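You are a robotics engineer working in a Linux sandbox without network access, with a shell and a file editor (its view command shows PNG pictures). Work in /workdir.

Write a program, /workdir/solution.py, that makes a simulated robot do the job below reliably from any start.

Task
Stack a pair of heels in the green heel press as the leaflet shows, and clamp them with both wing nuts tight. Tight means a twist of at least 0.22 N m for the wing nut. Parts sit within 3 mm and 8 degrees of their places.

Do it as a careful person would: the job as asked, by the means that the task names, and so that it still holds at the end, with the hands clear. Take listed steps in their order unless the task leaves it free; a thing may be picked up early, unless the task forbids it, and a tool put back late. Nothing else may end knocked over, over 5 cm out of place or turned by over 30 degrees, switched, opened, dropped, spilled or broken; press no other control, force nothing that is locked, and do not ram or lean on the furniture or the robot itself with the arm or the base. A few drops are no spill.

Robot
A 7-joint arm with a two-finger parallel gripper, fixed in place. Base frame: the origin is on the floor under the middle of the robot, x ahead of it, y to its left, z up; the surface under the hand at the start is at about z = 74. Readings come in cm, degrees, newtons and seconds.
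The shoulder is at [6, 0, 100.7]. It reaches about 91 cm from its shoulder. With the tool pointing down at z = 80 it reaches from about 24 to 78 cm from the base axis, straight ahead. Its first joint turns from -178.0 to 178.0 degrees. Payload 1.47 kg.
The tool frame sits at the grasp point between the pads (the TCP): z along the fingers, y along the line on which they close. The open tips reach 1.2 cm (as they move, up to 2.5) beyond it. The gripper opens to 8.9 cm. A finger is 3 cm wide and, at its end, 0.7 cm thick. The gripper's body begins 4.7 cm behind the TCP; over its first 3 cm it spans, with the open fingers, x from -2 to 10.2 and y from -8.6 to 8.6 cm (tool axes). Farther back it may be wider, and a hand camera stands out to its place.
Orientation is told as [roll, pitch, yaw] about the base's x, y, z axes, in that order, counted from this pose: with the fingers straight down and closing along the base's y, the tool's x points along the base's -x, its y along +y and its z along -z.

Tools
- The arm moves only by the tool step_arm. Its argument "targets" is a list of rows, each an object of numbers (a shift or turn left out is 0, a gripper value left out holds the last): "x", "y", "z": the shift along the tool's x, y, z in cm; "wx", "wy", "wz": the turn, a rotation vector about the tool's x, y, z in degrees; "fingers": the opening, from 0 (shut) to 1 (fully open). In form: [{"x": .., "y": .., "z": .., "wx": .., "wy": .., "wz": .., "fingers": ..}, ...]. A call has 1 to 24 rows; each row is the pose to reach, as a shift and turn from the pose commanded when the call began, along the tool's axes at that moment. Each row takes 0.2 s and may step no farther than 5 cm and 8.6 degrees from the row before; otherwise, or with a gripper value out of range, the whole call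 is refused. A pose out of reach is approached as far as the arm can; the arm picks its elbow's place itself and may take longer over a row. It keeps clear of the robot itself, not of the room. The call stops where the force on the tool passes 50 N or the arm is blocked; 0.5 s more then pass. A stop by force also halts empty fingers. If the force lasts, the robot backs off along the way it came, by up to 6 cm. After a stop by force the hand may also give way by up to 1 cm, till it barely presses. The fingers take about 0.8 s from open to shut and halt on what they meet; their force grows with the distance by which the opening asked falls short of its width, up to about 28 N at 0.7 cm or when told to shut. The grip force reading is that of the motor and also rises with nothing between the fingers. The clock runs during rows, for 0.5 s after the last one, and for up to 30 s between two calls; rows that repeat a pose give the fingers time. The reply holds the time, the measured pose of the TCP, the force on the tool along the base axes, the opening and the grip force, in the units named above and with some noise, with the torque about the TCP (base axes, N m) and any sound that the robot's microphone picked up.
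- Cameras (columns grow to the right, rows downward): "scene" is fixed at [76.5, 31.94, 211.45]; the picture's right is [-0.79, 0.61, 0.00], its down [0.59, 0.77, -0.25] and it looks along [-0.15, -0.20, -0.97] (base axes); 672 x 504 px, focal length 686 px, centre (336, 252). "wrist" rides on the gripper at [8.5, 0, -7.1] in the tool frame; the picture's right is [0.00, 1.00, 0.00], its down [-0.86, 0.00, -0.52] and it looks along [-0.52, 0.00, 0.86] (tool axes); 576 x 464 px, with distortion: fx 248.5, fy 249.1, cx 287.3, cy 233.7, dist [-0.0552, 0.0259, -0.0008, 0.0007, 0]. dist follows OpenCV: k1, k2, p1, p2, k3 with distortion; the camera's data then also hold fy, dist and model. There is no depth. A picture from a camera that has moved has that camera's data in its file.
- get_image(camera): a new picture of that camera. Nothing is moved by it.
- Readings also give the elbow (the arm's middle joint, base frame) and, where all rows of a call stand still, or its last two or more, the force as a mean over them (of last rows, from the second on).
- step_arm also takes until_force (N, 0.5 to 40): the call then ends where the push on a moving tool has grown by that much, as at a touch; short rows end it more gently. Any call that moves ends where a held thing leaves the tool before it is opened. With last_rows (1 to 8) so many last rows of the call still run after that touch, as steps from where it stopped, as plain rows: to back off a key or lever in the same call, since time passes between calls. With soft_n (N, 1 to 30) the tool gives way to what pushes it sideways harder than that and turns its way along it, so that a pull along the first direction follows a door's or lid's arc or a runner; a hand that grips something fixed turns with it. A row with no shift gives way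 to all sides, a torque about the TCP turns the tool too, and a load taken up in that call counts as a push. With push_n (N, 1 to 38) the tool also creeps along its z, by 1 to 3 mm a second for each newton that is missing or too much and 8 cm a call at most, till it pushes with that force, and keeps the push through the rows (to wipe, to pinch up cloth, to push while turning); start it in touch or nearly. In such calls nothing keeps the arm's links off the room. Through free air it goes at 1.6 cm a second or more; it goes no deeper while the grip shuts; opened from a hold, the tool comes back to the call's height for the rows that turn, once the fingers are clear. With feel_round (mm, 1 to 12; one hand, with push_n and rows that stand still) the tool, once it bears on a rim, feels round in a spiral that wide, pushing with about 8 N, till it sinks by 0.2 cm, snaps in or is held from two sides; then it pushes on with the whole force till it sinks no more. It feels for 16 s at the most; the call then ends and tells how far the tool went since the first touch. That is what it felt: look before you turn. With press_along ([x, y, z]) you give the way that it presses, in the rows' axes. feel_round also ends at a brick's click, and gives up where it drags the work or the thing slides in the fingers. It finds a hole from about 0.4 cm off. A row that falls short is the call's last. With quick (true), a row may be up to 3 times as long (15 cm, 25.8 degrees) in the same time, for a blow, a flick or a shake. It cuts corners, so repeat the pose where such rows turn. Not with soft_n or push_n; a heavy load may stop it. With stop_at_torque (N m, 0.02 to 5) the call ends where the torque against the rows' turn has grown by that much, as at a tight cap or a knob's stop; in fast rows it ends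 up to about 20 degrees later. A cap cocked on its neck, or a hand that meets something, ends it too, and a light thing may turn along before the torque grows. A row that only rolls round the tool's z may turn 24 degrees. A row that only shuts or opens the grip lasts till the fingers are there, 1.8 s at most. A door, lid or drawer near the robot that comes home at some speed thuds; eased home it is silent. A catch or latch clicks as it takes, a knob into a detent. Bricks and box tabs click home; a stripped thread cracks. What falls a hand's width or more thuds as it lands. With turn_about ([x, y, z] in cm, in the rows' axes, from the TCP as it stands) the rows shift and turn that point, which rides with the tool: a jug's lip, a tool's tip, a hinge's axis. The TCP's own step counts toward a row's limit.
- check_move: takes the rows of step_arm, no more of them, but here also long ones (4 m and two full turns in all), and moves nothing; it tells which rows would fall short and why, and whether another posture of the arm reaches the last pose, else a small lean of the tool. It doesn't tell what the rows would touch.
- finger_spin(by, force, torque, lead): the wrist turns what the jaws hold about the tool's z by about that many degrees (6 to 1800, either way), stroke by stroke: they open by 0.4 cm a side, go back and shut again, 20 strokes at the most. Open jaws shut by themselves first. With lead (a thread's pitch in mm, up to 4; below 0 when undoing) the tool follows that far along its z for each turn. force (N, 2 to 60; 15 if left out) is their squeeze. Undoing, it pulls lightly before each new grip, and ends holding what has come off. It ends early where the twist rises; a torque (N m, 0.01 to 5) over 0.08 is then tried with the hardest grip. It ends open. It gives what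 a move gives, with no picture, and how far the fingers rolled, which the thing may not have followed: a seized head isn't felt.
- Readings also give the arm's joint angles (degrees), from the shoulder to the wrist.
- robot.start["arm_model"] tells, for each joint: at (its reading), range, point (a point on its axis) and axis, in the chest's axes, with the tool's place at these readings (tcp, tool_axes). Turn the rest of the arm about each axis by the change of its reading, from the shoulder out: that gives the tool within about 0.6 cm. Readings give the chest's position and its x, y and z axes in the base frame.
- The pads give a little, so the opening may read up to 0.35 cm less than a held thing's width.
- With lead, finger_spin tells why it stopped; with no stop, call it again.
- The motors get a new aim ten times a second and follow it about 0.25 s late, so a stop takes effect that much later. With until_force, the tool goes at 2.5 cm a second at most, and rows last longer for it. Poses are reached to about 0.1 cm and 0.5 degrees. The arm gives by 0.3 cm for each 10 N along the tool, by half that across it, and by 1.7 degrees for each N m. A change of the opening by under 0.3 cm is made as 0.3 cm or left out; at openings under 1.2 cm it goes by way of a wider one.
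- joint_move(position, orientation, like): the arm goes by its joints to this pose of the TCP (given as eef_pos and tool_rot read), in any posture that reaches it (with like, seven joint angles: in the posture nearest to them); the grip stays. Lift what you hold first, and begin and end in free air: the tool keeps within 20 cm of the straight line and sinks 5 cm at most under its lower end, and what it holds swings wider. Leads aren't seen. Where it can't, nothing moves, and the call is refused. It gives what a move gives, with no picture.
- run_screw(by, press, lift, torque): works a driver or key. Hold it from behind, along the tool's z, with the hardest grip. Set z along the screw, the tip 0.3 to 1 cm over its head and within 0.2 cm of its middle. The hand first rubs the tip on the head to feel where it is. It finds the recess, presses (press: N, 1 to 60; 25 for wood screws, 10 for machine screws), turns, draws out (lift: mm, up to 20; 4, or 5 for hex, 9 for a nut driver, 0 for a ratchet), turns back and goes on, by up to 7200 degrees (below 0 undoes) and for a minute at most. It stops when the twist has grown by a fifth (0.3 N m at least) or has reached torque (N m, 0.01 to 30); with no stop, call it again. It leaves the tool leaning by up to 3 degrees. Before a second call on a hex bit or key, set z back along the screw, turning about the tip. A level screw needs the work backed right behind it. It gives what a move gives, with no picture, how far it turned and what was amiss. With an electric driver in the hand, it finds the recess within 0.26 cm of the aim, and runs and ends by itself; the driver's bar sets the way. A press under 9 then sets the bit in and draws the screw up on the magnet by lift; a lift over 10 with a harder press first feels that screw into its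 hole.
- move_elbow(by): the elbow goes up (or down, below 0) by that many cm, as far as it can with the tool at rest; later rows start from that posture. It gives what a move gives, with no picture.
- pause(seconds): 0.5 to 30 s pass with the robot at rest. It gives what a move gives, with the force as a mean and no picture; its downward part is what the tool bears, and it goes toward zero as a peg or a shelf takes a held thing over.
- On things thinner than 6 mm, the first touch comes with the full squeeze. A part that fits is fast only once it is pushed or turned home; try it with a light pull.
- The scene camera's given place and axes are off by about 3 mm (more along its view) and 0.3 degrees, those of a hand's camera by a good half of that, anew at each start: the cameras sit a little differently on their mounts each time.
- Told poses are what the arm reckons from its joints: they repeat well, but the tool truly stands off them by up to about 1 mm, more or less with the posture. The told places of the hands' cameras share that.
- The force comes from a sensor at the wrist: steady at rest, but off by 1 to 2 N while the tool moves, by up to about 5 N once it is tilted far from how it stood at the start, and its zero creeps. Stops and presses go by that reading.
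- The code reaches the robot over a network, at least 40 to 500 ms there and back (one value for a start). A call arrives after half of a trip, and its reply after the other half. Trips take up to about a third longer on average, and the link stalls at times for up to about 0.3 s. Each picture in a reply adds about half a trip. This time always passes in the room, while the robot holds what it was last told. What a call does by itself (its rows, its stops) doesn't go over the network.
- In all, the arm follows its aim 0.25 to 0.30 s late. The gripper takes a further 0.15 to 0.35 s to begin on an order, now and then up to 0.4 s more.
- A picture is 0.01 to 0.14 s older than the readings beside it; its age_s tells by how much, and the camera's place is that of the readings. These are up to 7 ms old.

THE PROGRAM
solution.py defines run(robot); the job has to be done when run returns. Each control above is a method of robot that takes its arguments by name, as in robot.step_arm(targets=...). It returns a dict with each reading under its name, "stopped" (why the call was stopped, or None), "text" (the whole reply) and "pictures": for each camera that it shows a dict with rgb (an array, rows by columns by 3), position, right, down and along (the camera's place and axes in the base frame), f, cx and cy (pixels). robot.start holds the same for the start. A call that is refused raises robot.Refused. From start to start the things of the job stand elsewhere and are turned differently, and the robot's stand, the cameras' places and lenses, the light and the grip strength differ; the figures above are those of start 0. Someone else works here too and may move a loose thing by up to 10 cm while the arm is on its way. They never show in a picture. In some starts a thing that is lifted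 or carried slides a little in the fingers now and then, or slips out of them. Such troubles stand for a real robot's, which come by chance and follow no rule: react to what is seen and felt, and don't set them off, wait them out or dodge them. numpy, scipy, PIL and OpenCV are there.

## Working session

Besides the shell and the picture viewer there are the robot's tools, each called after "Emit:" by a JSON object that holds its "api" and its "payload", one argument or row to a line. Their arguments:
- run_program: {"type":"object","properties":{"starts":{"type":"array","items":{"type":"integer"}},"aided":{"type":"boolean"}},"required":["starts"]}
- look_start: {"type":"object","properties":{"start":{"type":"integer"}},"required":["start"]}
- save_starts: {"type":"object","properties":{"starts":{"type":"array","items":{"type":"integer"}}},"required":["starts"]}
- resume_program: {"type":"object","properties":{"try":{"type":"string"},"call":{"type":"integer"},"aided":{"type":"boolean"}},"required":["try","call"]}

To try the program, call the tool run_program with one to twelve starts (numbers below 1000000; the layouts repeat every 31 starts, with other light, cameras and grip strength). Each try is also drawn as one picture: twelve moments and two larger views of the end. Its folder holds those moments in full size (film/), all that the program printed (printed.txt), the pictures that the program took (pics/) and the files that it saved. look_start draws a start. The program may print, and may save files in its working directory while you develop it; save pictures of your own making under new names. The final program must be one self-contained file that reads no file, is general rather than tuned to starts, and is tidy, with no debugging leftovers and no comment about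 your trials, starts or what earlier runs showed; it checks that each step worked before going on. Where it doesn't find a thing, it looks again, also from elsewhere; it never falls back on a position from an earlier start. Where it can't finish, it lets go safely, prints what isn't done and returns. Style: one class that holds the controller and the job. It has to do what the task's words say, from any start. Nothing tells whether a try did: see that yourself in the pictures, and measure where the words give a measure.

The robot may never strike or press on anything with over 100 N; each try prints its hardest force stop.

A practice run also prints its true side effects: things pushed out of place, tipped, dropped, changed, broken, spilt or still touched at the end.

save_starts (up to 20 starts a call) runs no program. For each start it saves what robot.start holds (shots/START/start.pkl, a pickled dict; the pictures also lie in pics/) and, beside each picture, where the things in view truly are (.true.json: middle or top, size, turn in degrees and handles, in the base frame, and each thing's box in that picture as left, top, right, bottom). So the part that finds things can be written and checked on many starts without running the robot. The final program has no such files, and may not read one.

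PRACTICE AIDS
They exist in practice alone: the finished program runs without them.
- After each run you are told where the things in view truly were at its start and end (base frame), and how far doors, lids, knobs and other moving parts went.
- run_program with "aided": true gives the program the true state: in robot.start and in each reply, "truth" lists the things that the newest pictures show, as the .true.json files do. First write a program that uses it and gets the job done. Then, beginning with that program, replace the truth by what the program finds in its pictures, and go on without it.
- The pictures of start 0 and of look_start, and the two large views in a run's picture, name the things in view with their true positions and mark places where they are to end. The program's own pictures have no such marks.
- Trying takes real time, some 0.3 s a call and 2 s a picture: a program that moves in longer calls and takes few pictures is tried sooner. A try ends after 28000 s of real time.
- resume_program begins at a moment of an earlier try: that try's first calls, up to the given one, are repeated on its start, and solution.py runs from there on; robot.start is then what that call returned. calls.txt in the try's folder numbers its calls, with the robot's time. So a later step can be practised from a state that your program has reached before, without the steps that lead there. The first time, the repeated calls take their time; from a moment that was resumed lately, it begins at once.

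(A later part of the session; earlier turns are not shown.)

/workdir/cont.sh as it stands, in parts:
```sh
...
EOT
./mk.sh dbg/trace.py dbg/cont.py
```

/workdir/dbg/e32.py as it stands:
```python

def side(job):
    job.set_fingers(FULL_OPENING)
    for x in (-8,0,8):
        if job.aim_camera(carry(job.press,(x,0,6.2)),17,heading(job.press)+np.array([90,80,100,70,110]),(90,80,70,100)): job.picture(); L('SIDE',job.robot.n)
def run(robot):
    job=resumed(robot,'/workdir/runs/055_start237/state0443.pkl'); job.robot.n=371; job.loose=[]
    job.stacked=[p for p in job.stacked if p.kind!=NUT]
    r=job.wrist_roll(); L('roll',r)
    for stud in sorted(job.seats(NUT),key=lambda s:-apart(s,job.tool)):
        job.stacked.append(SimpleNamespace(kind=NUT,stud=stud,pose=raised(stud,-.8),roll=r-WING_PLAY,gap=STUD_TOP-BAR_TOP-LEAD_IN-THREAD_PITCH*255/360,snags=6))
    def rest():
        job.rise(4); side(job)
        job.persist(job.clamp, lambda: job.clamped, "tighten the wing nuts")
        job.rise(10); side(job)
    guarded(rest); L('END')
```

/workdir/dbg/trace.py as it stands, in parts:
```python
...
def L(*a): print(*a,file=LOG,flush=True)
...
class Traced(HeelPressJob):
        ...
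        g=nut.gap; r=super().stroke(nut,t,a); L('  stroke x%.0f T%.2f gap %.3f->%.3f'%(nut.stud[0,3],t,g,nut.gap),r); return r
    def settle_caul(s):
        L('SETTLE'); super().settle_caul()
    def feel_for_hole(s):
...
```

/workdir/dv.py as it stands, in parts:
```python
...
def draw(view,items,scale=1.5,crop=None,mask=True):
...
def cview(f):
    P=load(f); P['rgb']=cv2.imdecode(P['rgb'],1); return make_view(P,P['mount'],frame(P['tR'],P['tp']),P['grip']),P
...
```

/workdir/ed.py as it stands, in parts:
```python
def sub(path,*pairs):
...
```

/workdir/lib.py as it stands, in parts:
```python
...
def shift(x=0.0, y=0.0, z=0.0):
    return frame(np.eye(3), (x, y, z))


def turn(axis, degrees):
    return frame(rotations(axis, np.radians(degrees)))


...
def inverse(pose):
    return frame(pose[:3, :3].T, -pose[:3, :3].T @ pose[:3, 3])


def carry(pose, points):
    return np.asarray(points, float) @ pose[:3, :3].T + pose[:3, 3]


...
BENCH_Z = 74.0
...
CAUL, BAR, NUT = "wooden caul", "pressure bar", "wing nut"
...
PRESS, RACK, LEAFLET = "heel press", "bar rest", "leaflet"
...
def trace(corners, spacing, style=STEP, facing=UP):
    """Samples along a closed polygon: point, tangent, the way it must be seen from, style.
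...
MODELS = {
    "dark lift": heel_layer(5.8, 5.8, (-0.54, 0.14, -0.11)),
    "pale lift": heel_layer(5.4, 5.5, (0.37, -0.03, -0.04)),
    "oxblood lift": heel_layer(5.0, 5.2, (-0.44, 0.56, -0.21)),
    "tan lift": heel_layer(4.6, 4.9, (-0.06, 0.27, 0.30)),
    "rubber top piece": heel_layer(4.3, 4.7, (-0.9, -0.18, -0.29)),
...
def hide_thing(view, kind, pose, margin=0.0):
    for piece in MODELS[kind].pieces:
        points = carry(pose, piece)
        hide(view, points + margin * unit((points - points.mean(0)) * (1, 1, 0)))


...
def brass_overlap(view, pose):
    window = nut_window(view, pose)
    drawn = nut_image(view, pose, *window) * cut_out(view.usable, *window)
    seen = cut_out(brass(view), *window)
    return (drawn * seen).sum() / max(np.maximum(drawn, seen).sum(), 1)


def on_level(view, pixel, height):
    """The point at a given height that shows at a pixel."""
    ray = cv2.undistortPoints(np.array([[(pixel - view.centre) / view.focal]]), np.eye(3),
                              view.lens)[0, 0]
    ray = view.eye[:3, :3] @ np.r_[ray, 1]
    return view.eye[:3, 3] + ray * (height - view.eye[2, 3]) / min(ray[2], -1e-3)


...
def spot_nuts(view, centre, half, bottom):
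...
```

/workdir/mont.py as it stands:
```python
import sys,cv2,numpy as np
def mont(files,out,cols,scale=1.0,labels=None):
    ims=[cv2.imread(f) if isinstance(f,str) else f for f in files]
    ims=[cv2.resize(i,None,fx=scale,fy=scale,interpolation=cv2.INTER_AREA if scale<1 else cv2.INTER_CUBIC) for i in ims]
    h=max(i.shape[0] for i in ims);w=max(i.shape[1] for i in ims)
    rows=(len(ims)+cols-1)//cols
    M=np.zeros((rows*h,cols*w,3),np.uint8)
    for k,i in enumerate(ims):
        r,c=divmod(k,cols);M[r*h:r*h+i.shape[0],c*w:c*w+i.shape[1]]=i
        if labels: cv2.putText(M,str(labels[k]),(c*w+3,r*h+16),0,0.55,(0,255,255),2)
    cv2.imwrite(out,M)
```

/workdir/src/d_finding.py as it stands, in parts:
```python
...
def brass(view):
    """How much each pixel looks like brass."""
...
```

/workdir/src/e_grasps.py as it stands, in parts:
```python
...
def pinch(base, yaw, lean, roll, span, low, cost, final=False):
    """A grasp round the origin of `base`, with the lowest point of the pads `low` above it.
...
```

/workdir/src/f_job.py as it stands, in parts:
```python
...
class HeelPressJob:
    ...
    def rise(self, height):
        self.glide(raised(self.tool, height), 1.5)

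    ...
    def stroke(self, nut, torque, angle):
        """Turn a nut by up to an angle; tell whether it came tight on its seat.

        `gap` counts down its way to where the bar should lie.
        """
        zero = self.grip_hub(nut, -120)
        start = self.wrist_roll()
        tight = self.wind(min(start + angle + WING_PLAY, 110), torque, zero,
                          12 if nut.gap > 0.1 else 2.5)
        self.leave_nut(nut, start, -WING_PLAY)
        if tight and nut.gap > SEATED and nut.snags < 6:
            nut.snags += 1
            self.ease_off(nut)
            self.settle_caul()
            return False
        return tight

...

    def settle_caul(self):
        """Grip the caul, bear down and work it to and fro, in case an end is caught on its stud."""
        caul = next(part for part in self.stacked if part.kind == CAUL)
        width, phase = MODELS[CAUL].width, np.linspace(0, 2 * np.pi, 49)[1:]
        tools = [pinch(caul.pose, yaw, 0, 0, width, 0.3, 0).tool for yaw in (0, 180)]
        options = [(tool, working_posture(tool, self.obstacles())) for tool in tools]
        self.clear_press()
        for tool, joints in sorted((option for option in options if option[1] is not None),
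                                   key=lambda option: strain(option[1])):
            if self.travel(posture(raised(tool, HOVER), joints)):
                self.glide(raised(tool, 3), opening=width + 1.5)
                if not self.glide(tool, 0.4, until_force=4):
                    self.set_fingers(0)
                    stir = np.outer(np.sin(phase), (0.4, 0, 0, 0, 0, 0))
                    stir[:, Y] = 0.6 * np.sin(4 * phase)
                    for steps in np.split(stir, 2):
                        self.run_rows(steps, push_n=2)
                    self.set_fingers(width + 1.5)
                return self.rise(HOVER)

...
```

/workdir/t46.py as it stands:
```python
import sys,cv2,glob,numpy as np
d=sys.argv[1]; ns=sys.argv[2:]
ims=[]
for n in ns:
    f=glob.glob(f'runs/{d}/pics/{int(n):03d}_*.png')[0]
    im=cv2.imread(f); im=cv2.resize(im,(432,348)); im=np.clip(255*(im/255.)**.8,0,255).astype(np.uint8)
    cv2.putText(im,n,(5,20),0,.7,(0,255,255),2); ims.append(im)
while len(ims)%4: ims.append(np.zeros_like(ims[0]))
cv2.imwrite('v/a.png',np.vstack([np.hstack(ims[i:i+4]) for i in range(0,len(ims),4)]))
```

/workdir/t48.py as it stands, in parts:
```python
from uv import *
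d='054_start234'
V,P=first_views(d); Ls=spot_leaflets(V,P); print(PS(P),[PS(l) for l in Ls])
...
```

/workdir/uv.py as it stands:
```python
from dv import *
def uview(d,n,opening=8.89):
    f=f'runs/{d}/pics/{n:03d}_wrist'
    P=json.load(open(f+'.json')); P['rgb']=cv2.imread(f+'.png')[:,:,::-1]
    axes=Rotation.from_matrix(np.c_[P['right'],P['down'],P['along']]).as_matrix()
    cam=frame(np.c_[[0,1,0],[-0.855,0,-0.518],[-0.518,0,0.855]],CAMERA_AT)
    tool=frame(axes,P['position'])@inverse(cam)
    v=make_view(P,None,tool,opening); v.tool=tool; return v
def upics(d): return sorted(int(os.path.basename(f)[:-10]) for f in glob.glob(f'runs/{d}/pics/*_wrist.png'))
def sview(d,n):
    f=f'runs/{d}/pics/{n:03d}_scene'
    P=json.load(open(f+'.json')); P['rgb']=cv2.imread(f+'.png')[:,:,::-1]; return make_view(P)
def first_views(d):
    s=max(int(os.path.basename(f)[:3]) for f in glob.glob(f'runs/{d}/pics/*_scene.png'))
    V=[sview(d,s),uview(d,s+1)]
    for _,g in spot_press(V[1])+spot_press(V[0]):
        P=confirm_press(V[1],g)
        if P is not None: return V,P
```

```bash
cd /workdir && grep -E "stroke|SIDE|roll|SOUND|MISHAP" runs/056_start237/log.txt | tail -32 | cut -c1-100; grep -E "stop_at_torque" runs/056_start237/log.txt | tail -6 | cut -c1-220; python3 - <<'E'
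from dv import *
ims=[]
for f in sorted(glob.glob('runs/056_start237/c*.pkl')):
    v,P=cview(f); ims.append(draw(v,[],2,(carry(P['press'],(0,0,6)) if 0 else v.eye[:3,3]+17*v.eye[:3,2],140),False))
print(len(ims))
if ims: cv2.imwrite('v/a.png',np.vstack([np.hstack(ims[:len(ims)//2]),np.hstack(ims[len(ims)//2:])]))
E
```

```text
roll 107.66434642776187
SIDE 376
SIDE 378
SIDE 380
  stroke x41 T0.42 gap 0.681->0.618 False
  stroke x41 T0.42 gap 0.618->0.556 False
  stroke x41 T0.42 gap 0.556->0.493 False
  stroke x41 T0.42 gap 0.493->0.431 False
  stroke x41 T0.42 gap 0.431->0.368 False
  stroke x41 T0.42 gap 0.368->0.306 False
  stroke x41 T0.42 gap 0.306->0.244 False
  stroke x41 T0.42 gap 0.244->0.181 False
  stroke x41 T0.42 gap 0.181->0.126 True
  stroke x62 T0.42 gap 0.681->0.618 False
  stroke x62 T0.42 gap 0.618->0.556 False
  stroke x62 T0.42 gap 0.556->0.493 False
  stroke x62 T0.42 gap 0.493->0.431 False
  stroke x62 T0.42 gap 0.431->0.368 False
  stroke x62 T0.42 gap 0.368->0.306 False
  stroke x62 T0.42 gap 0.306->0.243 False
  stroke x62 T0.42 gap 0.243->0.181 False
  stroke x62 T0.42 gap 0.181->0.122 True
  stroke x62 T0.20 gap 0.122->0.119 True
  stroke x41 T0.20 gap 0.126->0.122 True
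  stroke x41 T0.42 gap 0.122->0.119 True
  stroke x62 T0.42 gap 0.119->0.116 True
  stroke x62 T0.42 gap 0.116->0.114 True
  stroke x41 T0.42 gap 0.119->0.116 True
SIDE 533
SIDE 535
SIDE 537
      #511 step (6, {'wz': 70.0}) {'stop_at_torque': 0.09} t1099 [62.49, -6.58, 84.69] [-0.1, 0.0, -116.7] F[-1.7, -0.7, 1.2] T[0.03, -0.04, -0.21] w1.63 stopped in row 3: the torque grew by the amount asked; the command
      #512 step (23, {'wz': 16.0}) {'stop_at_torque': np.float64(0.61)} t1103 [62.51, -6.53, 84.69] [-0.1, 0.0, -124.5] F[-0.1, 0.0, 0.5] T[-0.09, 0.01, 0.25] w1.60 stopped in row 15: the torque grew by the amount asked;
      #517 step (6, {'wz': 70.0}) {'stop_at_torque': 0.09} t1110 [62.47, -6.57, 84.68] [0.1, 0.0, -125.0] F[-0.6, -1.0, 0.6] T[0.05, -0.15, -0.19] w1.63 stopped in row 3: the torque grew by the amount asked; the commande
      #518 step (23, {'wz': 16.0}) {'stop_at_torque': np.float64(0.59)} t1114 [62.5, -6.51, 84.69] [0.2, -0.1, -130.4] F[-0.3, -0.1, 0.6] T[-0.08, 0.01, 0.22] w1.60 stopped in row 11: the torque grew by the amount asked;
      #526 step (6, {'wz': 70.0}) {'stop_at_torque': 0.09} t1128 [41.46, -6.59, 84.67] [0.4, 0.1, -118.7] F[-0.2, -1.6, 0.0] T[0.0, -0.03, -0.14] w1.63 stopped in row 3: the torque grew by the amount asked; the commanded
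      #527 step (23, {'wz': 16.0}) {'stop_at_torque': np.float64(0.54)} t1132 [41.5, -6.53, 84.66] [0.3, 0.0, -127.4] F[0.0, -0.1, 0.6] T[0.01, 0.02, 0.25] w1.60 stopped in row 16: the torque grew by the amount asked; th
6
```

View /workdir/v/a.png

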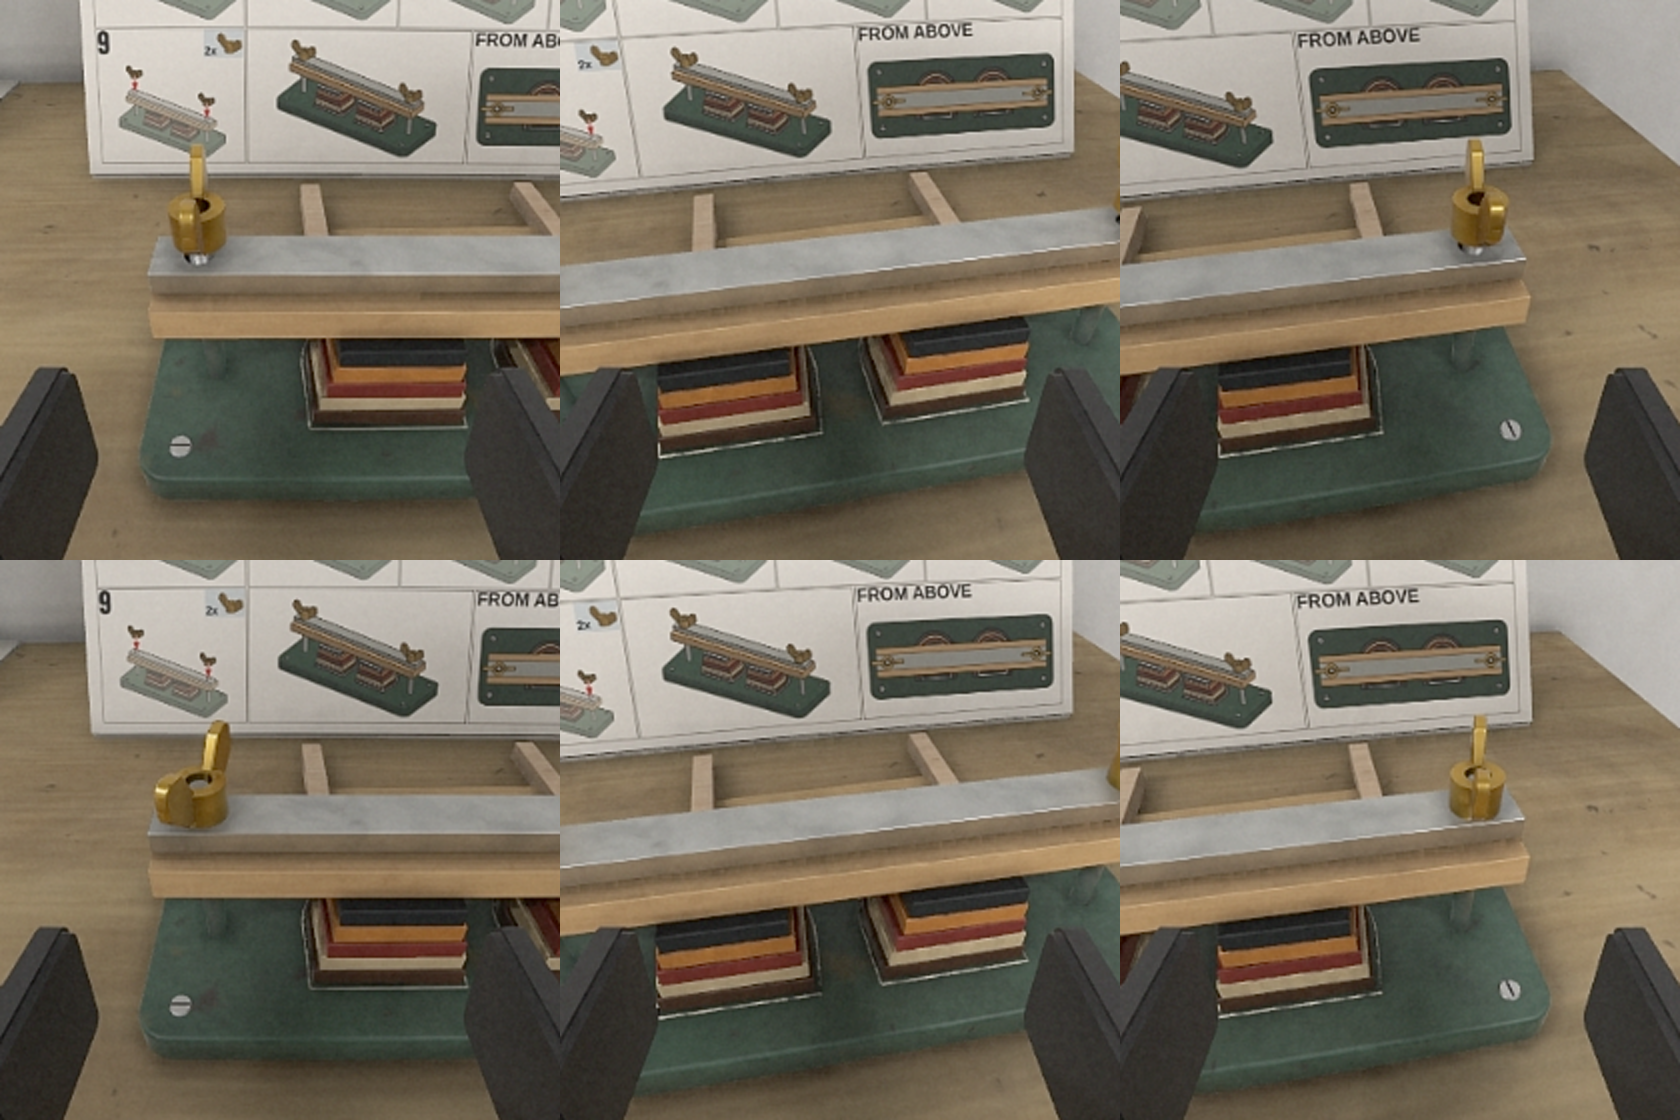

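```bash
cd /workdir && python3 - <<'E'
from ed import sub
sub('src/f_job.py',
("""            self.settle_caul()
""","""            for part in self.stacked:
                if part.kind in (CAUL, BAR):
                    self.settle(part)
"""),
('''    def settle_caul(self):
        """Grip the caul, bear down and work it to and fro, in case an end is caught on its stud."""
        caul = next(part for part in self.stacked if part.kind == CAUL)
        width, phase = MODELS[CAUL].width, np.linspace(0, 2 * np.pi, 49)[1:]
        tools = [pinch(caul.pose, yaw, 0, 0, width, 0.3, 0).tool for yaw in (0, 180)]
''','''    def settle(self, part):
        """Grip the caul or bar, bear down and work it to and fro, in case a stud holds it up."""
        width, phase = MODELS[part.kind].width, np.linspace(0, 2 * np.pi, 49)[1:]
        tools = [pinch(part.pose, yaw, 0, 0, width, 0.3, 0).tool for yaw in (0, 180)]
'''))
sub('dbg/trace.py',("""    def settle_caul(s):
        L('SETTLE'); super().settle_caul()""","""    def settle(s,p):
        L('SETTLE',p.kind); super().settle(p)"""))
sub('dbg/e32.py',("snags=6","snags=0"),("job.rise(4); side(job)","job.rise(4)"),("job.rise(10); side(job)","job.rise(10)"))
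E
./mk.sh dbg/trace.py dbg/e32.py; grep -n "^def pinch" -A16 src/e_grasps.py; grep -n "^def working_posture" -A12 src/e_grasps.py
```

```text
16:def pinch(base, yaw, lean, roll, span, low, cost, final=False):
17-    """A grasp round the origin of `base`, with the lowest point of the pads `low` above it.
18-
19-    `span` is the part's width between the pads at their first touch.
20-    A `final` grasp is one that is good enough to mount the part with.
21-    """
22-    tip = tip_reach(span)
23-    tool = hand(yaw, lean) @ turn(X, roll) @ shift(PAD_HALF * np.clip(lean / 36, -1, 1), 0, -tip)
24-    pads = box((-PAD_HALF, PAD_HALF), (-span / 2 - 0.72, span / 2 + 0.72), (tip,))
25-    tool = base @ raised(tool, low - carry(tool, pads)[:, 2].min())
26-    return SimpleNamespace(tool=tool, span=span, final=final,
27-                           cost=cost + 0.25 * abs(lean) + 0.5 * abs(roll))
28-
29-
30-def biting(grasps, points):
31-    """The grasps whose pads reach well down over the places at which they first touch a part."""
32-    kept = []
180:def working_posture(tool, obstacles, hover=HOVER):
181-    """A posture for a tool pose that is clear of everything and can be come down to, or None."""
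182-    above = posture(raised(tool, hover))
183-    joints = None if above is None else posture(tool, above)
184-    if joints is None or abs(joints - above)[1::2].max() > 30 or strain(joints) > 90:
185-        return None
186-    return joints if min(arm_gap(joints, obstacles), arm_gap(above, obstacles)) > 0.3 else None
187-
188-
189-def bearing(pose):
190-    """The direction in which a place lies from the shoulder."""
191-    x, y, _ = pose[:3, 3] - SHOULDER
192-    return np.degrees(np.arctan2(y, x))
```

Emit:
{"api": "resume_program", "payload": {
  "try": "054_start237",
  "call": 371
}}

```text
start 237: the program ran to its end; ended at 1326 s after 227 calls; force stops 0; side effects: none; picture: runs/057_start237/film.png
truly, at the start (base frame, cm): dark lift middle [70.3, 18.3, 74.4], turned -93.0 degrees; dark lift middle [36.7, -12.7, 74.4], turned -108.0 degrees; pale lift middle [36.2, 14.8, 74.4], turned 9.0 degrees; pale lift middle [70.7, -5.0, 74.4], turned -149.0 degrees; oxblood lift middle [28.3, 15.6, 74.4], turned -102.0 degrees; oxblood lift middle [71.3, -14.8, 74.4], turned 43.0 degrees; tan lift middle [25.9, -4.4, 74.4], turned 139.0 degrees; tan lift middle [34.7, -3.7, 74.4], turned 170.0 degrees; rubber top piece middle [67.3, 3.8, 74.4], turned -53.0 degrees; rubber top piece middle [32.2, 4.5, 74.4], turned 76.0 degrees; wooden caul middle [53.8, 15.2, 74.6], turned 148.0 degrees; pressure bar middle [50.9, -20.7, 75.6], turned -178.0 degrees; wing nut middle [81.7, -2.8, 74.8], turned -126.0 degrees; wing nut middle [23.7, -12.0, 74.8], turned -65.0 degrees
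truly, at the end (base frame, cm): dark lift middle [48.1, -7.0, 76.0], turned -180.0 degrees; dark lift middle [56.0, -7.0, 76.0], turned 179.0 degrees; pale lift middle [48.1, -6.8, 76.8], turned -180.0 degrees; pale lift middle [56.0, -6.9, 76.8], turned 179.0 degrees; oxblood lift middle [48.1, -6.7, 77.6], turned -180.0 degrees; oxblood lift middle [56.0, -6.7, 77.6], turned 179.0 degrees; tan lift middle [48.1, -6.5, 78.4], turned -180.0 degrees; tan lift middle [56.0, -6.5, 78.4], turned 179.0 degrees; rubber top piece middle [56.0, -6.4, 79.2], turned 179.0 degrees; rubber top piece middle [48.1, -6.4, 79.2], turned -180.0 degrees; wooden caul middle [52.0, -6.4, 80.2], turned 180.0 degrees; pressure bar middle [52.0, -6.5, 81.2], turned 0.0 degrees; wing nut middle [62.5, -6.5, 82.7], turned -58.0 degrees; wing nut middle [41.5, -6.5, 82.7], turned -54.0 degrees; bar rest middle [50.8, -17.4, 74.6], turned -178.0 degrees; leaflet middle [52.1, -34.2, 87.3], turned 180.0 degrees
```

```bash
cd /workdir && grep -E "stroke|SETTLE|SOUND|MISHAP" runs/057_start237/log.txt | awk '/SETTLE/||/True/||/False/' | sed -n '8,40p' | cut -c1-70 | awk '!/gap 0.[2-6]/'; grep -A9 "SETTLE pressure" runs/057_start237/log.txt | cut -c1-190 | head -22; ls runs/054_start241/pics | grep png | sed 's/_wrist.png//' | sort -n | tr '\n' ' '
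```

```text
SETTLE wooden caul
SETTLE pressure bar
  stroke x41 T0.42 gap 0.181->0.202 False
  stroke x41 T0.42 gap 0.181->0.118 False
  stroke x41 T0.42 gap 0.118->0.056 False
  stroke x41 T0.42 gap 0.056->0.050 False
  stroke x62 T0.42 gap 0.181->0.118 False
  stroke x62 T0.42 gap 0.118->0.056 False
  stroke x62 T0.42 gap 0.056->0.050 False
  stroke x62 T0.20 gap 0.050->0.029 False
  stroke x41 T0.20 gap 0.050->0.029 False
  stroke x41 T0.20 gap 0.029->0.023 True
  stroke x62 T0.20 gap 0.029->0.021 True
  stroke x62 T0.42 gap 0.021->0.010 True
  stroke x41 T0.42 gap 0.023->0.010 True
  stroke x41 T0.42 gap 0.010->0.009 True
  stroke x62 T0.42 gap 0.010->0.006 True
SETTLE pressure bar
      #439 step (2, {'z': -0.5})  t935 [51.99, -6.49, 89.89] [0.2, 0.0, 179.9] F[-0.3, 0.1, 0.2] T[-0.03, -0.04, 0.0] w5.12 
      #440 join   t936 [51.94, -6.45, 90.72] [0.2, 0.0, 179.9] F[-0.5, 0.2, 0.5] T[-0.05, -0.07, -0.01] w5.12  q [  4   3 -12 124   0  53  -8] dq 10
      #441 step (3, {'x': 0.02, 'y': 0.05, 'z': 4.0, 'wx': 0.2, 'wz': 0.06, 'fingers': 0.39})  t938 [52.01, -6.62, 86.67] [-0.3, -0.1, 179.9] F[-0.4, -0.3, 0.6] T[0.04, -0.05, 0.0] w3.52 
      #442 step (9, {'x': -0.04, 'y': -0.09, 'z': 2.95, 'wx': -0.3, 'wy': 0.1, 'wz': 0.06}) {'until_force': 4} t940 [51.94, -6.45, 83.77] [0.2, 0.1, 179.9] F[-0.2, -0.3, 0.8] T[0.03, -0.02, 
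      #443 step (1, {'fingers': 0.0})  t942 [51.94, -6.46, 83.79] [0.2, 0.1, 180.0] F[-0.1, -0.2, 0.8] T[0.01, -0.1, 0.0] w1.99 
      #444 step (24, {}) {'push_n': 2} t947 [51.95, -6.45, 83.68] [0.1, -0.1, 179.8] F[-0.6, -0.8, 0.4] T[0.03, 0.09, 0.07] w1.99 
      #445 step (24, {}) {'push_n': 2} t953 [51.85, -6.44, 83.67] [0.1, 0.2, 179.8] F[-1.6, 0.6, 1.5] T[-0.01, -0.02, 0.02] w1.99 
      #446 step (1, {'fingers': 0.39})  t954 [51.88, -6.45, 83.68] [0.1, 0.2, 179.8] F[-0.7, -0.5, 0.5] T[0.06, -0.09, 0.0] w3.48 
      #447 step (6, {'x': 0.02, 'z': -7.0})  t957 [51.88, -6.47, 90.64] [0.1, 0.2, 179.8] F[-0.1, -0.1, -0.1] T[0.01, -0.01, 0.0] w3.48 
000 000_scene.png 002_scene.png 003 005 008 010 013 016 018 021 023 026 036 042 051 055 057 067 072 081 083 093 099 101 109 113 122 127 129 137 139 148 153 161 163 174 178 181 184 187 190 198 203 206 209 213 216 218 227 231 239 242 251 256 264 266 275 279 282 285 288 290 299 304 312 315 323 329 337 339 347 351 358 360 368 373 380 382 389 394 396 403 406 408 417 424 426 428 439 442 445 448 451 453 455 464 471 474 476 485 488 490 500 507 509 517 523 525 529 539 542 545 548 551 553 556 564 570 572 575 583 593 595 597 605 608 610 
```

```bash
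cd /workdir && python3 t46.py 054_start241 174 178 190 198 203 206 218 227 266 275 279 290 428 439 455 464 529 539 556 564
```

```text
(no output)
```

View /workdir/v/a.png

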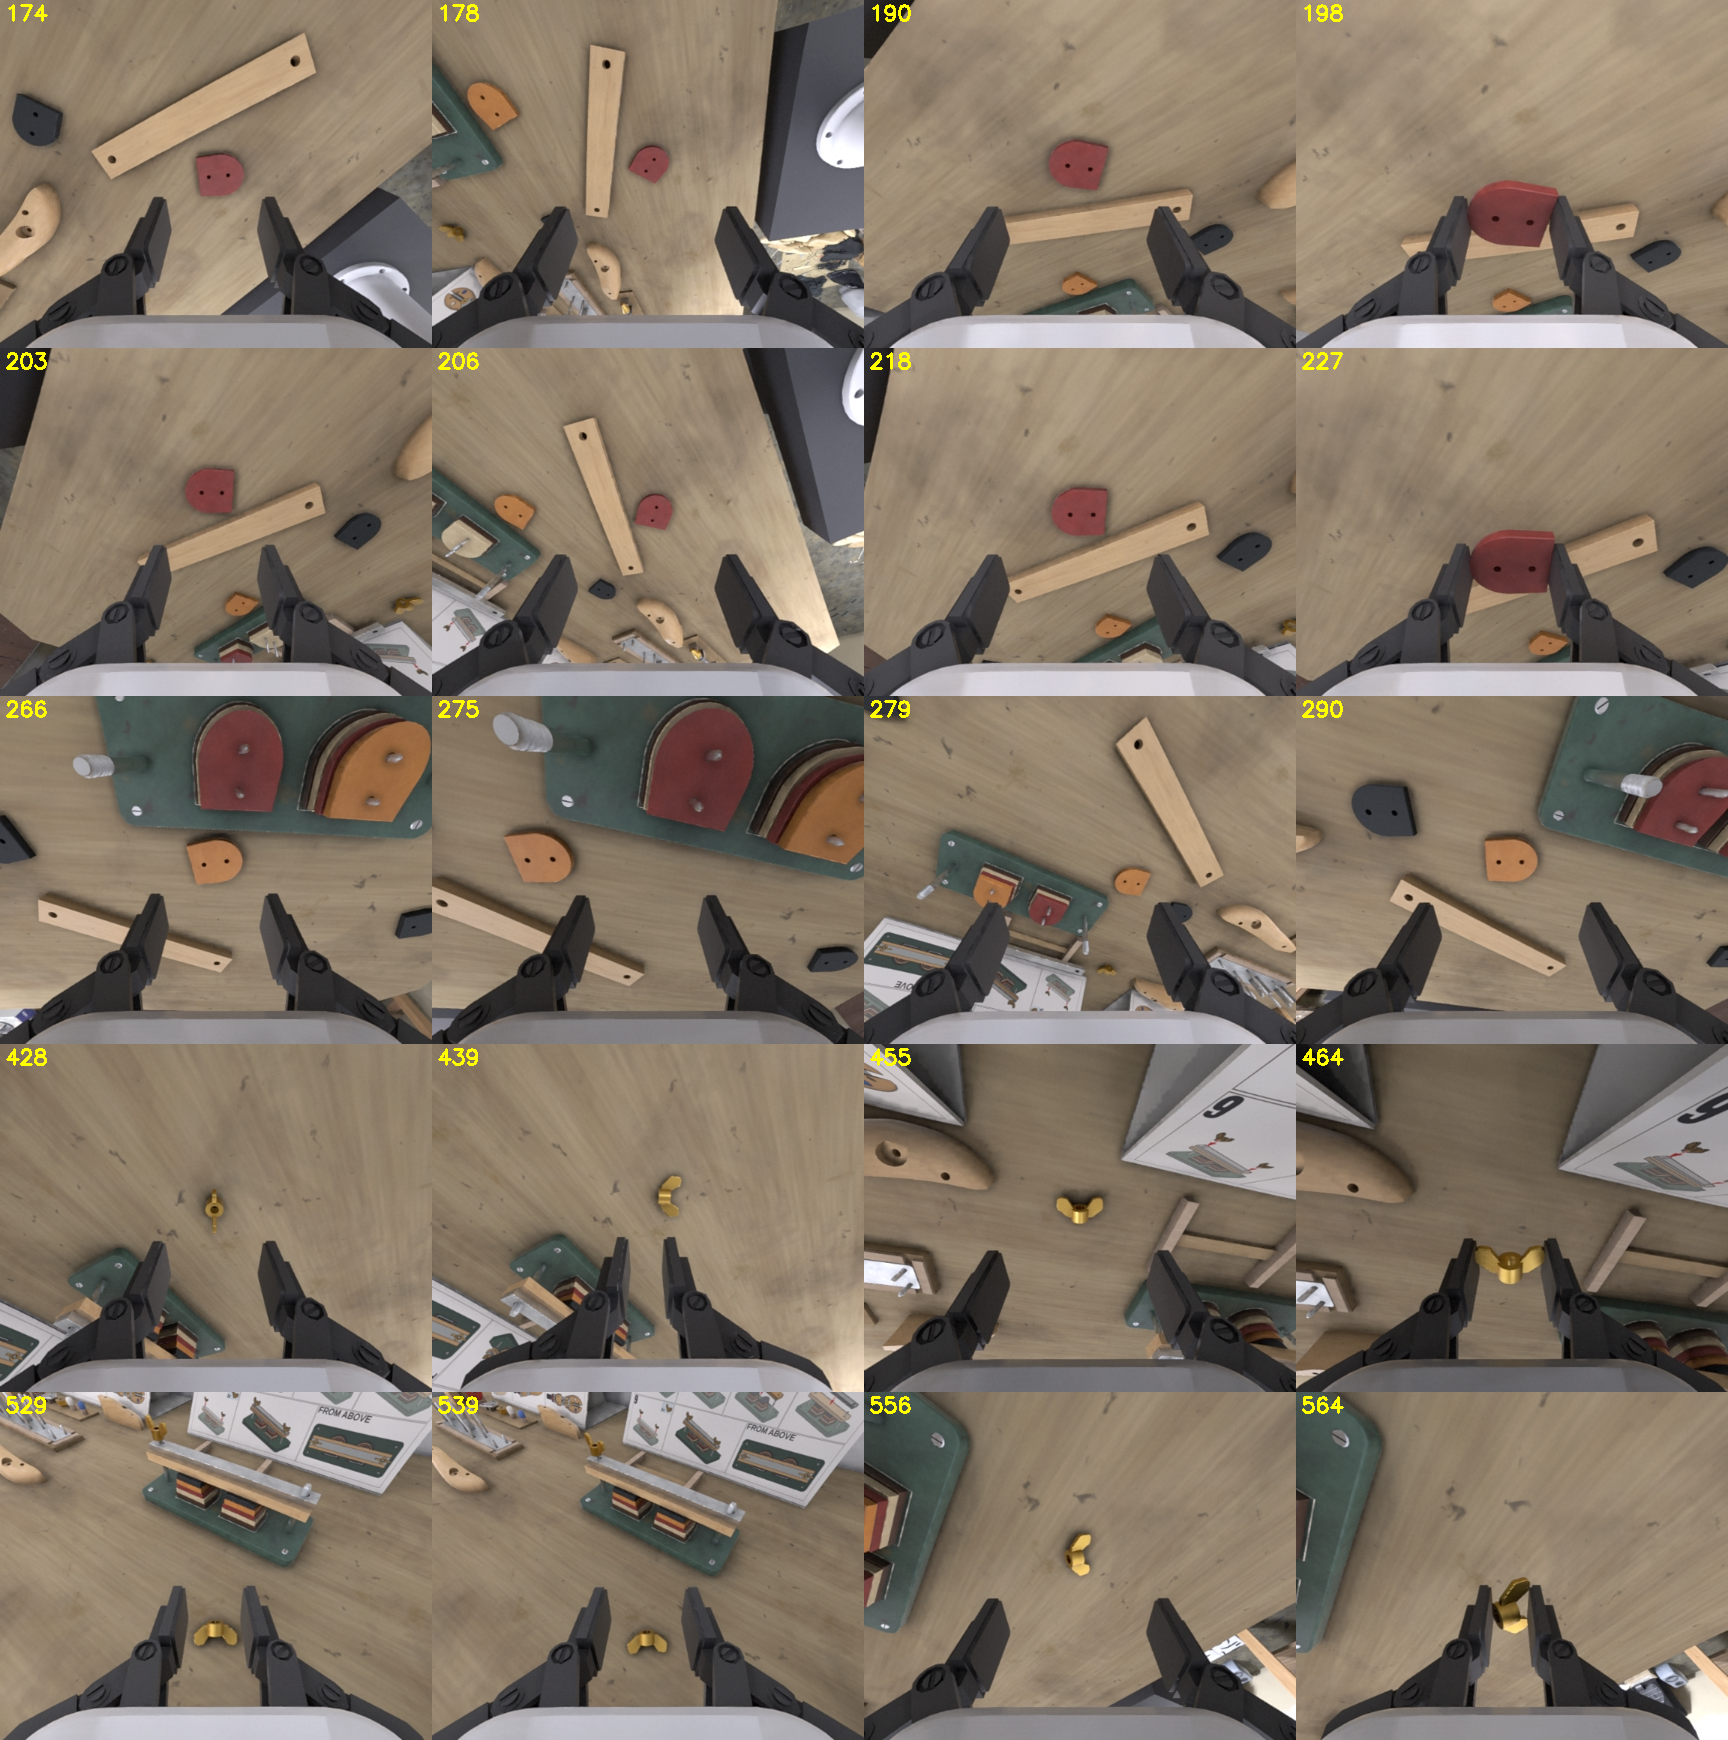

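```bash
cd /workdir && python3 - <<'E'
L=[l.split() for l in open('runs/054_start241/calls.txt')]
import glob,os
pics=sorted(int(os.path.basename(f)[:3]) for f in glob.glob('runs/054_start241/pics/*.png'))[2:]
t=0;cur=[];k=0;out=[]
for n,tt,_,name in L:
    dt=float(tt)-t;t=float(tt)
    if name=='get_image':
        if sum(c[0]!='j' for c in cur)>3: out.append(f'p{pics[k]} c{n}: '+' '.join(cur))
        k+=1;cur=[]
    else: cur.append(('j' if name[0]=='j' else '')+'%.1f'%dt)
print('\n'.join(out)); print(' '.join(cur))
E
```

```text
p36 c29: 2.3 0.8 2.5 2.7 1.0 1.8 1.4
p51 c41: 1.2 3.4 2.6 2.8 1.4 1.9
p67 c54: 2.5 0.9 2.4 2.8 1.0 1.8 1.6
p81 c65: 1.4 3.7 2.6 2.9 1.6 1.8
p93 c75: 3.8 0.8 2.4 3.0 1.0 2.0 1.4
p109 c89: 1.2 3.4 2.0 3.2 1.2 1.8
p122 c100: 3.1 0.8 2.7 2.6 1.1 1.9 1.6
p137 c113: 1.1 3.7 2.2 2.7 1.2 1.8
p148 c123: 2.3 0.8 2.6 2.7 1.0 2.0 1.5
p161 c134: 1.1 3.7 1.6 2.8 1.7 1.8
p174 c146: 2.5 0.9 2.6 2.3 1.1 1.9 1.5 1.6 1.8
p198 c168: 2.5 0.8 2.7 2.1 1.1 1.8 1.4
p227 c194: 2.2 0.8 2.5 2.4 1.0 1.8 1.7
p239 c205: 1.2 3.6 1.7 3.0 1.7 1.8
p251 c216: 3.1 0.9 2.6 2.7 1.0 2.0 1.4
p264 c228: 1.1 3.3 1.2 2.8 1.2 1.9
p275 c239: 2.1 0.8 2.5 2.3 1.0 1.6 1.9 1.6
p299 c261: 2.3 0.9 2.4 2.5 1.1 1.9 1.5
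p312 c273: 1.2 3.6 1.2 2.9 1.4 1.8
p323 c284: 2.4 0.8 2.6 2.3 1.0 2.0 1.6
p337 c296: 1.1 3.2 17.6 2.1 1.2 1.9
p347 c306: 2.9 0.9 2.4 2.5 1.0 2.0 1.6
p358 c316: 1.1 3.5 2.4 1.2 1.8
p368 c326: 3.4 0.8 2.5 2.5 1.1 1.9 1.5
p380 c337: 1.2 3.6 2.1 2.7 1.3 1.8
p389 c346: 3.2 0.8 2.7 1.0 1.5 1.6
p403 c359: 1.1 3.6 1.4 2.8 1.4 1.9
p417 c372: 2.5 1.0 2.4 2.6 1.0 2.0 1.8
p424 c379: j1.7 j3.6 2.2 2.7 1.2 1.8
p439 c393: 2.3 0.9 2.6 2.5 1.1 1.4 1.4 1.6 1.6
p464 c417: 2.6 0.9 2.6 2.9 1.0 1.7 1.7
p471 c424: j6.0 j1.8 3.0 2.6 1.2 1.9
p485 c437: 2.6 0.8 2.6 2.6 1.0 1.3 1.4
p500 c452: 1.2 2.3 7.6 3.9 3.9 3.3 2.2 1.8 j2.4
p517 c468: 2.9 0.8 2.6 2.5 1.0 1.4 1.6
p523 c474: j3.4 2.3 1.7 1.3 1.8
p539 c489: 2.3 0.8 2.4 2.3 1.0 2.0 1.3 1.6 1.6
p564 c513: 3.1 0.9 2.4 1.9 1.1 1.5 1.4
p570 c519: j1.6 2.2 2.6 1.3 1.8
p583 c532: 2.7 0.9 2.4 2.2 1.1 2.0 1.6
p593 c541: j1.8 j1.7 j1.7 j1.1 2.2 2.7 1.2 1.9
p605 c553: 2.5 0.8 2.4 2.4 1.0 1.2 1.7
1.1 3.4 7.3 4.0 3.8 3.1 1.8 1.8 1.1 0.8 j4.4 3.0 1.1 1.6 6.6 1.5 2.4 1.0 1.7 5.4 1.6 2.6 1.0 2.0 4.6 2.0 2.4 1.1 1.8 5.1 1.6 2.6 1.0 1.4 4.3 1.4 2.5 1.0 1.4 4.9 1.5 2.4 1.1 1.6 4.6 1.9 2.4 1.0 1.7 5.0 1.4 2.5 1.0 1.7 5.8 1.9 2.6 1.1 1.6 5.8 1.7 1.2 0.9 j1.1 j4.5 3.0 1.0 1.7 5.6 1.7 2.5 1.0 1.7 4.2 1.8 2.5 1.0 1.6 5.1 1.9 2.5 1.0 1.7 4.6 1.4 2.5 1.0 1.7 5.0 1.8 2.5 1.0 1.6 4.3 1.4 2.4 1.1 1.6 6.8 1.7 2.4 1.1 1.6 7.0 2.4 2.5 1.1 1.6 6.8 2.4 2.6 1.0 1.4 5.2 1.7 2.4 1.1 1.4 3.8 3.5 1.8 1.5 1.2 0.9 j1.1 j2.3 3.1 1.0 1.4 4.3 3.1 1.8 1.7 0.8 1.0 1.7 4.6 2.9 8.9 6.8 1.6 1.3 0.8 j1.2 j2.1 3.0 1.0 1.7 1.0 6.4 2.8 2.0 0.8 1.0 1.7 1.0 7.6 4.2 1.6 1.2 0.9 j1.6 3.0 1.1 1.8 0.9 6.0 2.1 1.2 1.5 2.4 1.0 1.9 1.6 4.2 1.4 1.2 0.9 j2.9 3.0 1.1 1.4 0.9 5.3 5.2 2.2 6.5 1.0 2.0 0.8 1.0 1.7 1.6 6.7 1.9 1.3 0.8 j4.7 j1.0 3.0 1.0 1.7 2.0 1.8 1.4 3.0
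```

```bash
cd /workdir && cat > t50.py <<'E'
from uv import *
d='054_start234'; V,P=first_views(d); ims=[]
for n in upics(d):
    if not 455<n<500: continue
    v=uview(d,n); c=on_level(v,v.centre,BENCH_Z); half=min(v.eye[2,3]-BENCH_Z+6,34)
    hide_thing(v,LEAFLET,P@shift(-5.6,19.3)@turn(Z,-5))
    for p in spot_nuts(v,c,half,BENCH_Z):
        q=(inverse(P)@p.pose)[:3,3]
        if np.hypot(*q[:2])<14: continue
        print(n,q,'agree %.2f trust %.2f brass %.2f dist %.0f'%(p.agree,p.trust,brass_overlap(v,p.pose),np.linalg.norm(v.eye[:3,3]-p.pose[:3,3])))
        im=draw(v,[(NUT,p.pose)],3,(p.pose[:3,3],45),False); cv2.putText(im,str(n),(5,20),0,.7,(0,255,255),2); ims.append(im)
ims=ims[:12]
while len(ims)%6: ims.append(ims[0]*0)
cv2.imwrite('v/a.png',np.vstack([np.hstack(ims[i:i+6]) for i in range(0,len(ims),6)]))
E
time python3 t50.py | head -30
```

```text
458 [15.41 -4.55 -0.01] agree 0.48 trust 0.48 brass 0.60 dist 33
469 [-61.1   11.04   0.8 ] agree 0.48 trust 0.38 brass 0.65 dist 41
real	0m4.717s
user	0m4.765s
sys	0m0.216s
```

View /workdir/v/a.png

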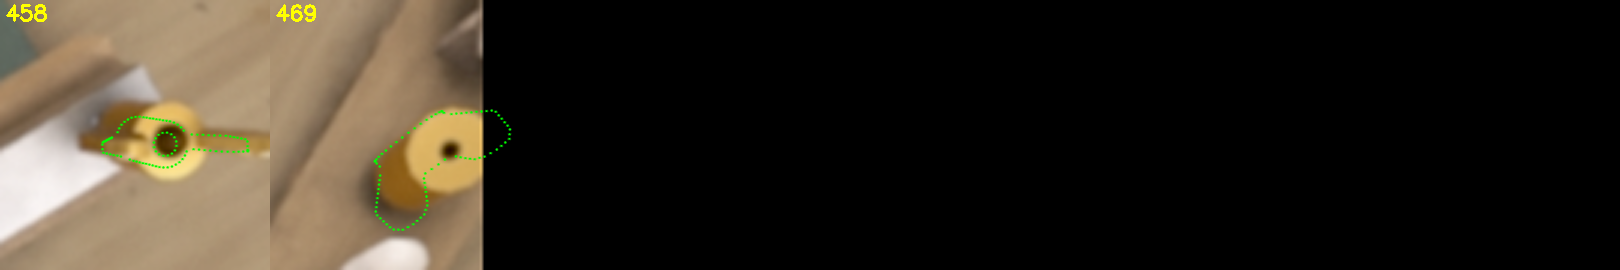

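Emit:
{"api": "save_starts", "payload": {
  "starts": [222,223,224,225,226,227,228,229,230,231,232,233,234,235,236,237,241,242,244,245]
}}

```text
shots/222: start.pkl, pics/000_scene.true.json, pics/000_wrist.true.json
shots/223: start.pkl, pics/000_scene.true.json, pics/000_wrist.true.json
shots/224: start.pkl, pics/000_scene.true.json, pics/000_wrist.true.json
shots/225: start.pkl, pics/000_scene.true.json, pics/000_wrist.true.json
shots/226: start.pkl, pics/000_scene.true.json, pics/000_wrist.true.json
shots/227: start.pkl, pics/000_scene.true.json, pics/000_wrist.true.json
shots/228: start.pkl, pics/000_scene.true.json, pics/000_wrist.true.json
shots/229: start.pkl, pics/000_scene.true.json, pics/000_wrist.true.json
shots/230: start.pkl, pics/000_scene.true.json, pics/000_wrist.true.json
shots/231: start.pkl, pics/000_scene.true.json, pics/000_wrist.true.json
shots/232: start.pkl, pics/000_scene.true.json, pics/000_wrist.true.json
shots/233: start.pkl, pics/000_scene.true.json, pics/000_wrist.true.json
shots/234: start.pkl, pics/000_scene.true.json, pics/000_wrist.true.json
shots/235: start.pkl, pics/000_scene.true.json, pics/000_wrist.true.json
shots/236: start.pkl, pics/000_scene.true.json, pics/000_wrist.true.json
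shots/237: start.pkl, pics/000_scene.true.json, pics/000_wrist.true.json
shots/241: start.pkl, pics/000_scene.true.json, pics/000_wrist.true.json
shots/242: start.pkl, pics/000_scene.true.json, pics/000_wrist.true.json
shots/244: start.pkl, pics/000_scene.true.json, pics/000_wrist.true.json
shots/245: start.pkl, pics/000_scene.true.json, pics/000_wrist.true.json
```

```bash
cd /workdir && grep -n "^def spot_leaflets" -A10 src/d_finding.py | head -14; python3 - <<'E'
from uv import *
d='054_start237'; V,P=first_views(d); v=uview(d,330)
_,_,st,m=cv2.connectedComponentsWithStats((brass(v)>.5).astype(np.uint8))
for a,c in zip(st[1:,4],m[1:]):
    if a>25: print(a,carry(inverse(P),on_level(v,c,76)))
E
```

```text
41:def spot_leaflets(views, press):
42-    """Poses of the cards that stand behind the press: paper within an outline, none round it."""
43-    lower = np.linspace(-19, 19, 12)[:, None] * (1, 0, 0) + (0, 0, 0.7)
44-    slope = np.array([0, 0.5, 0.866])
45-    side = np.linspace(1, 16, 8)[:, None] * slope + (21, 0, 0.7)
46-    rims = [(lower, 0.9 * slope), (side, (-0.9, 0, 0)), (side * (-1, 1, 1), (0.9, 0, 0))]
47-    places = box(np.arange(-80, 30, 0.75), np.arange(9, 30, 0.75), (0,))
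48-    papers = [(ramp(tones[..., 2], -0.1, -0.18) * ramp(tones[..., 0], -0.9, -0.6))
49-              for tones in (cv2.GaussianBlur(view.tones, (0, 0), 1.2) for view in views)]
50-    rated = []
51-    for yaw in range(-9, 10, 3):
284 [-59.44  11.55   1.99]
363 [-55.71 -11.85   1.99]
995 [-29.7   -3.87   1.99]
```

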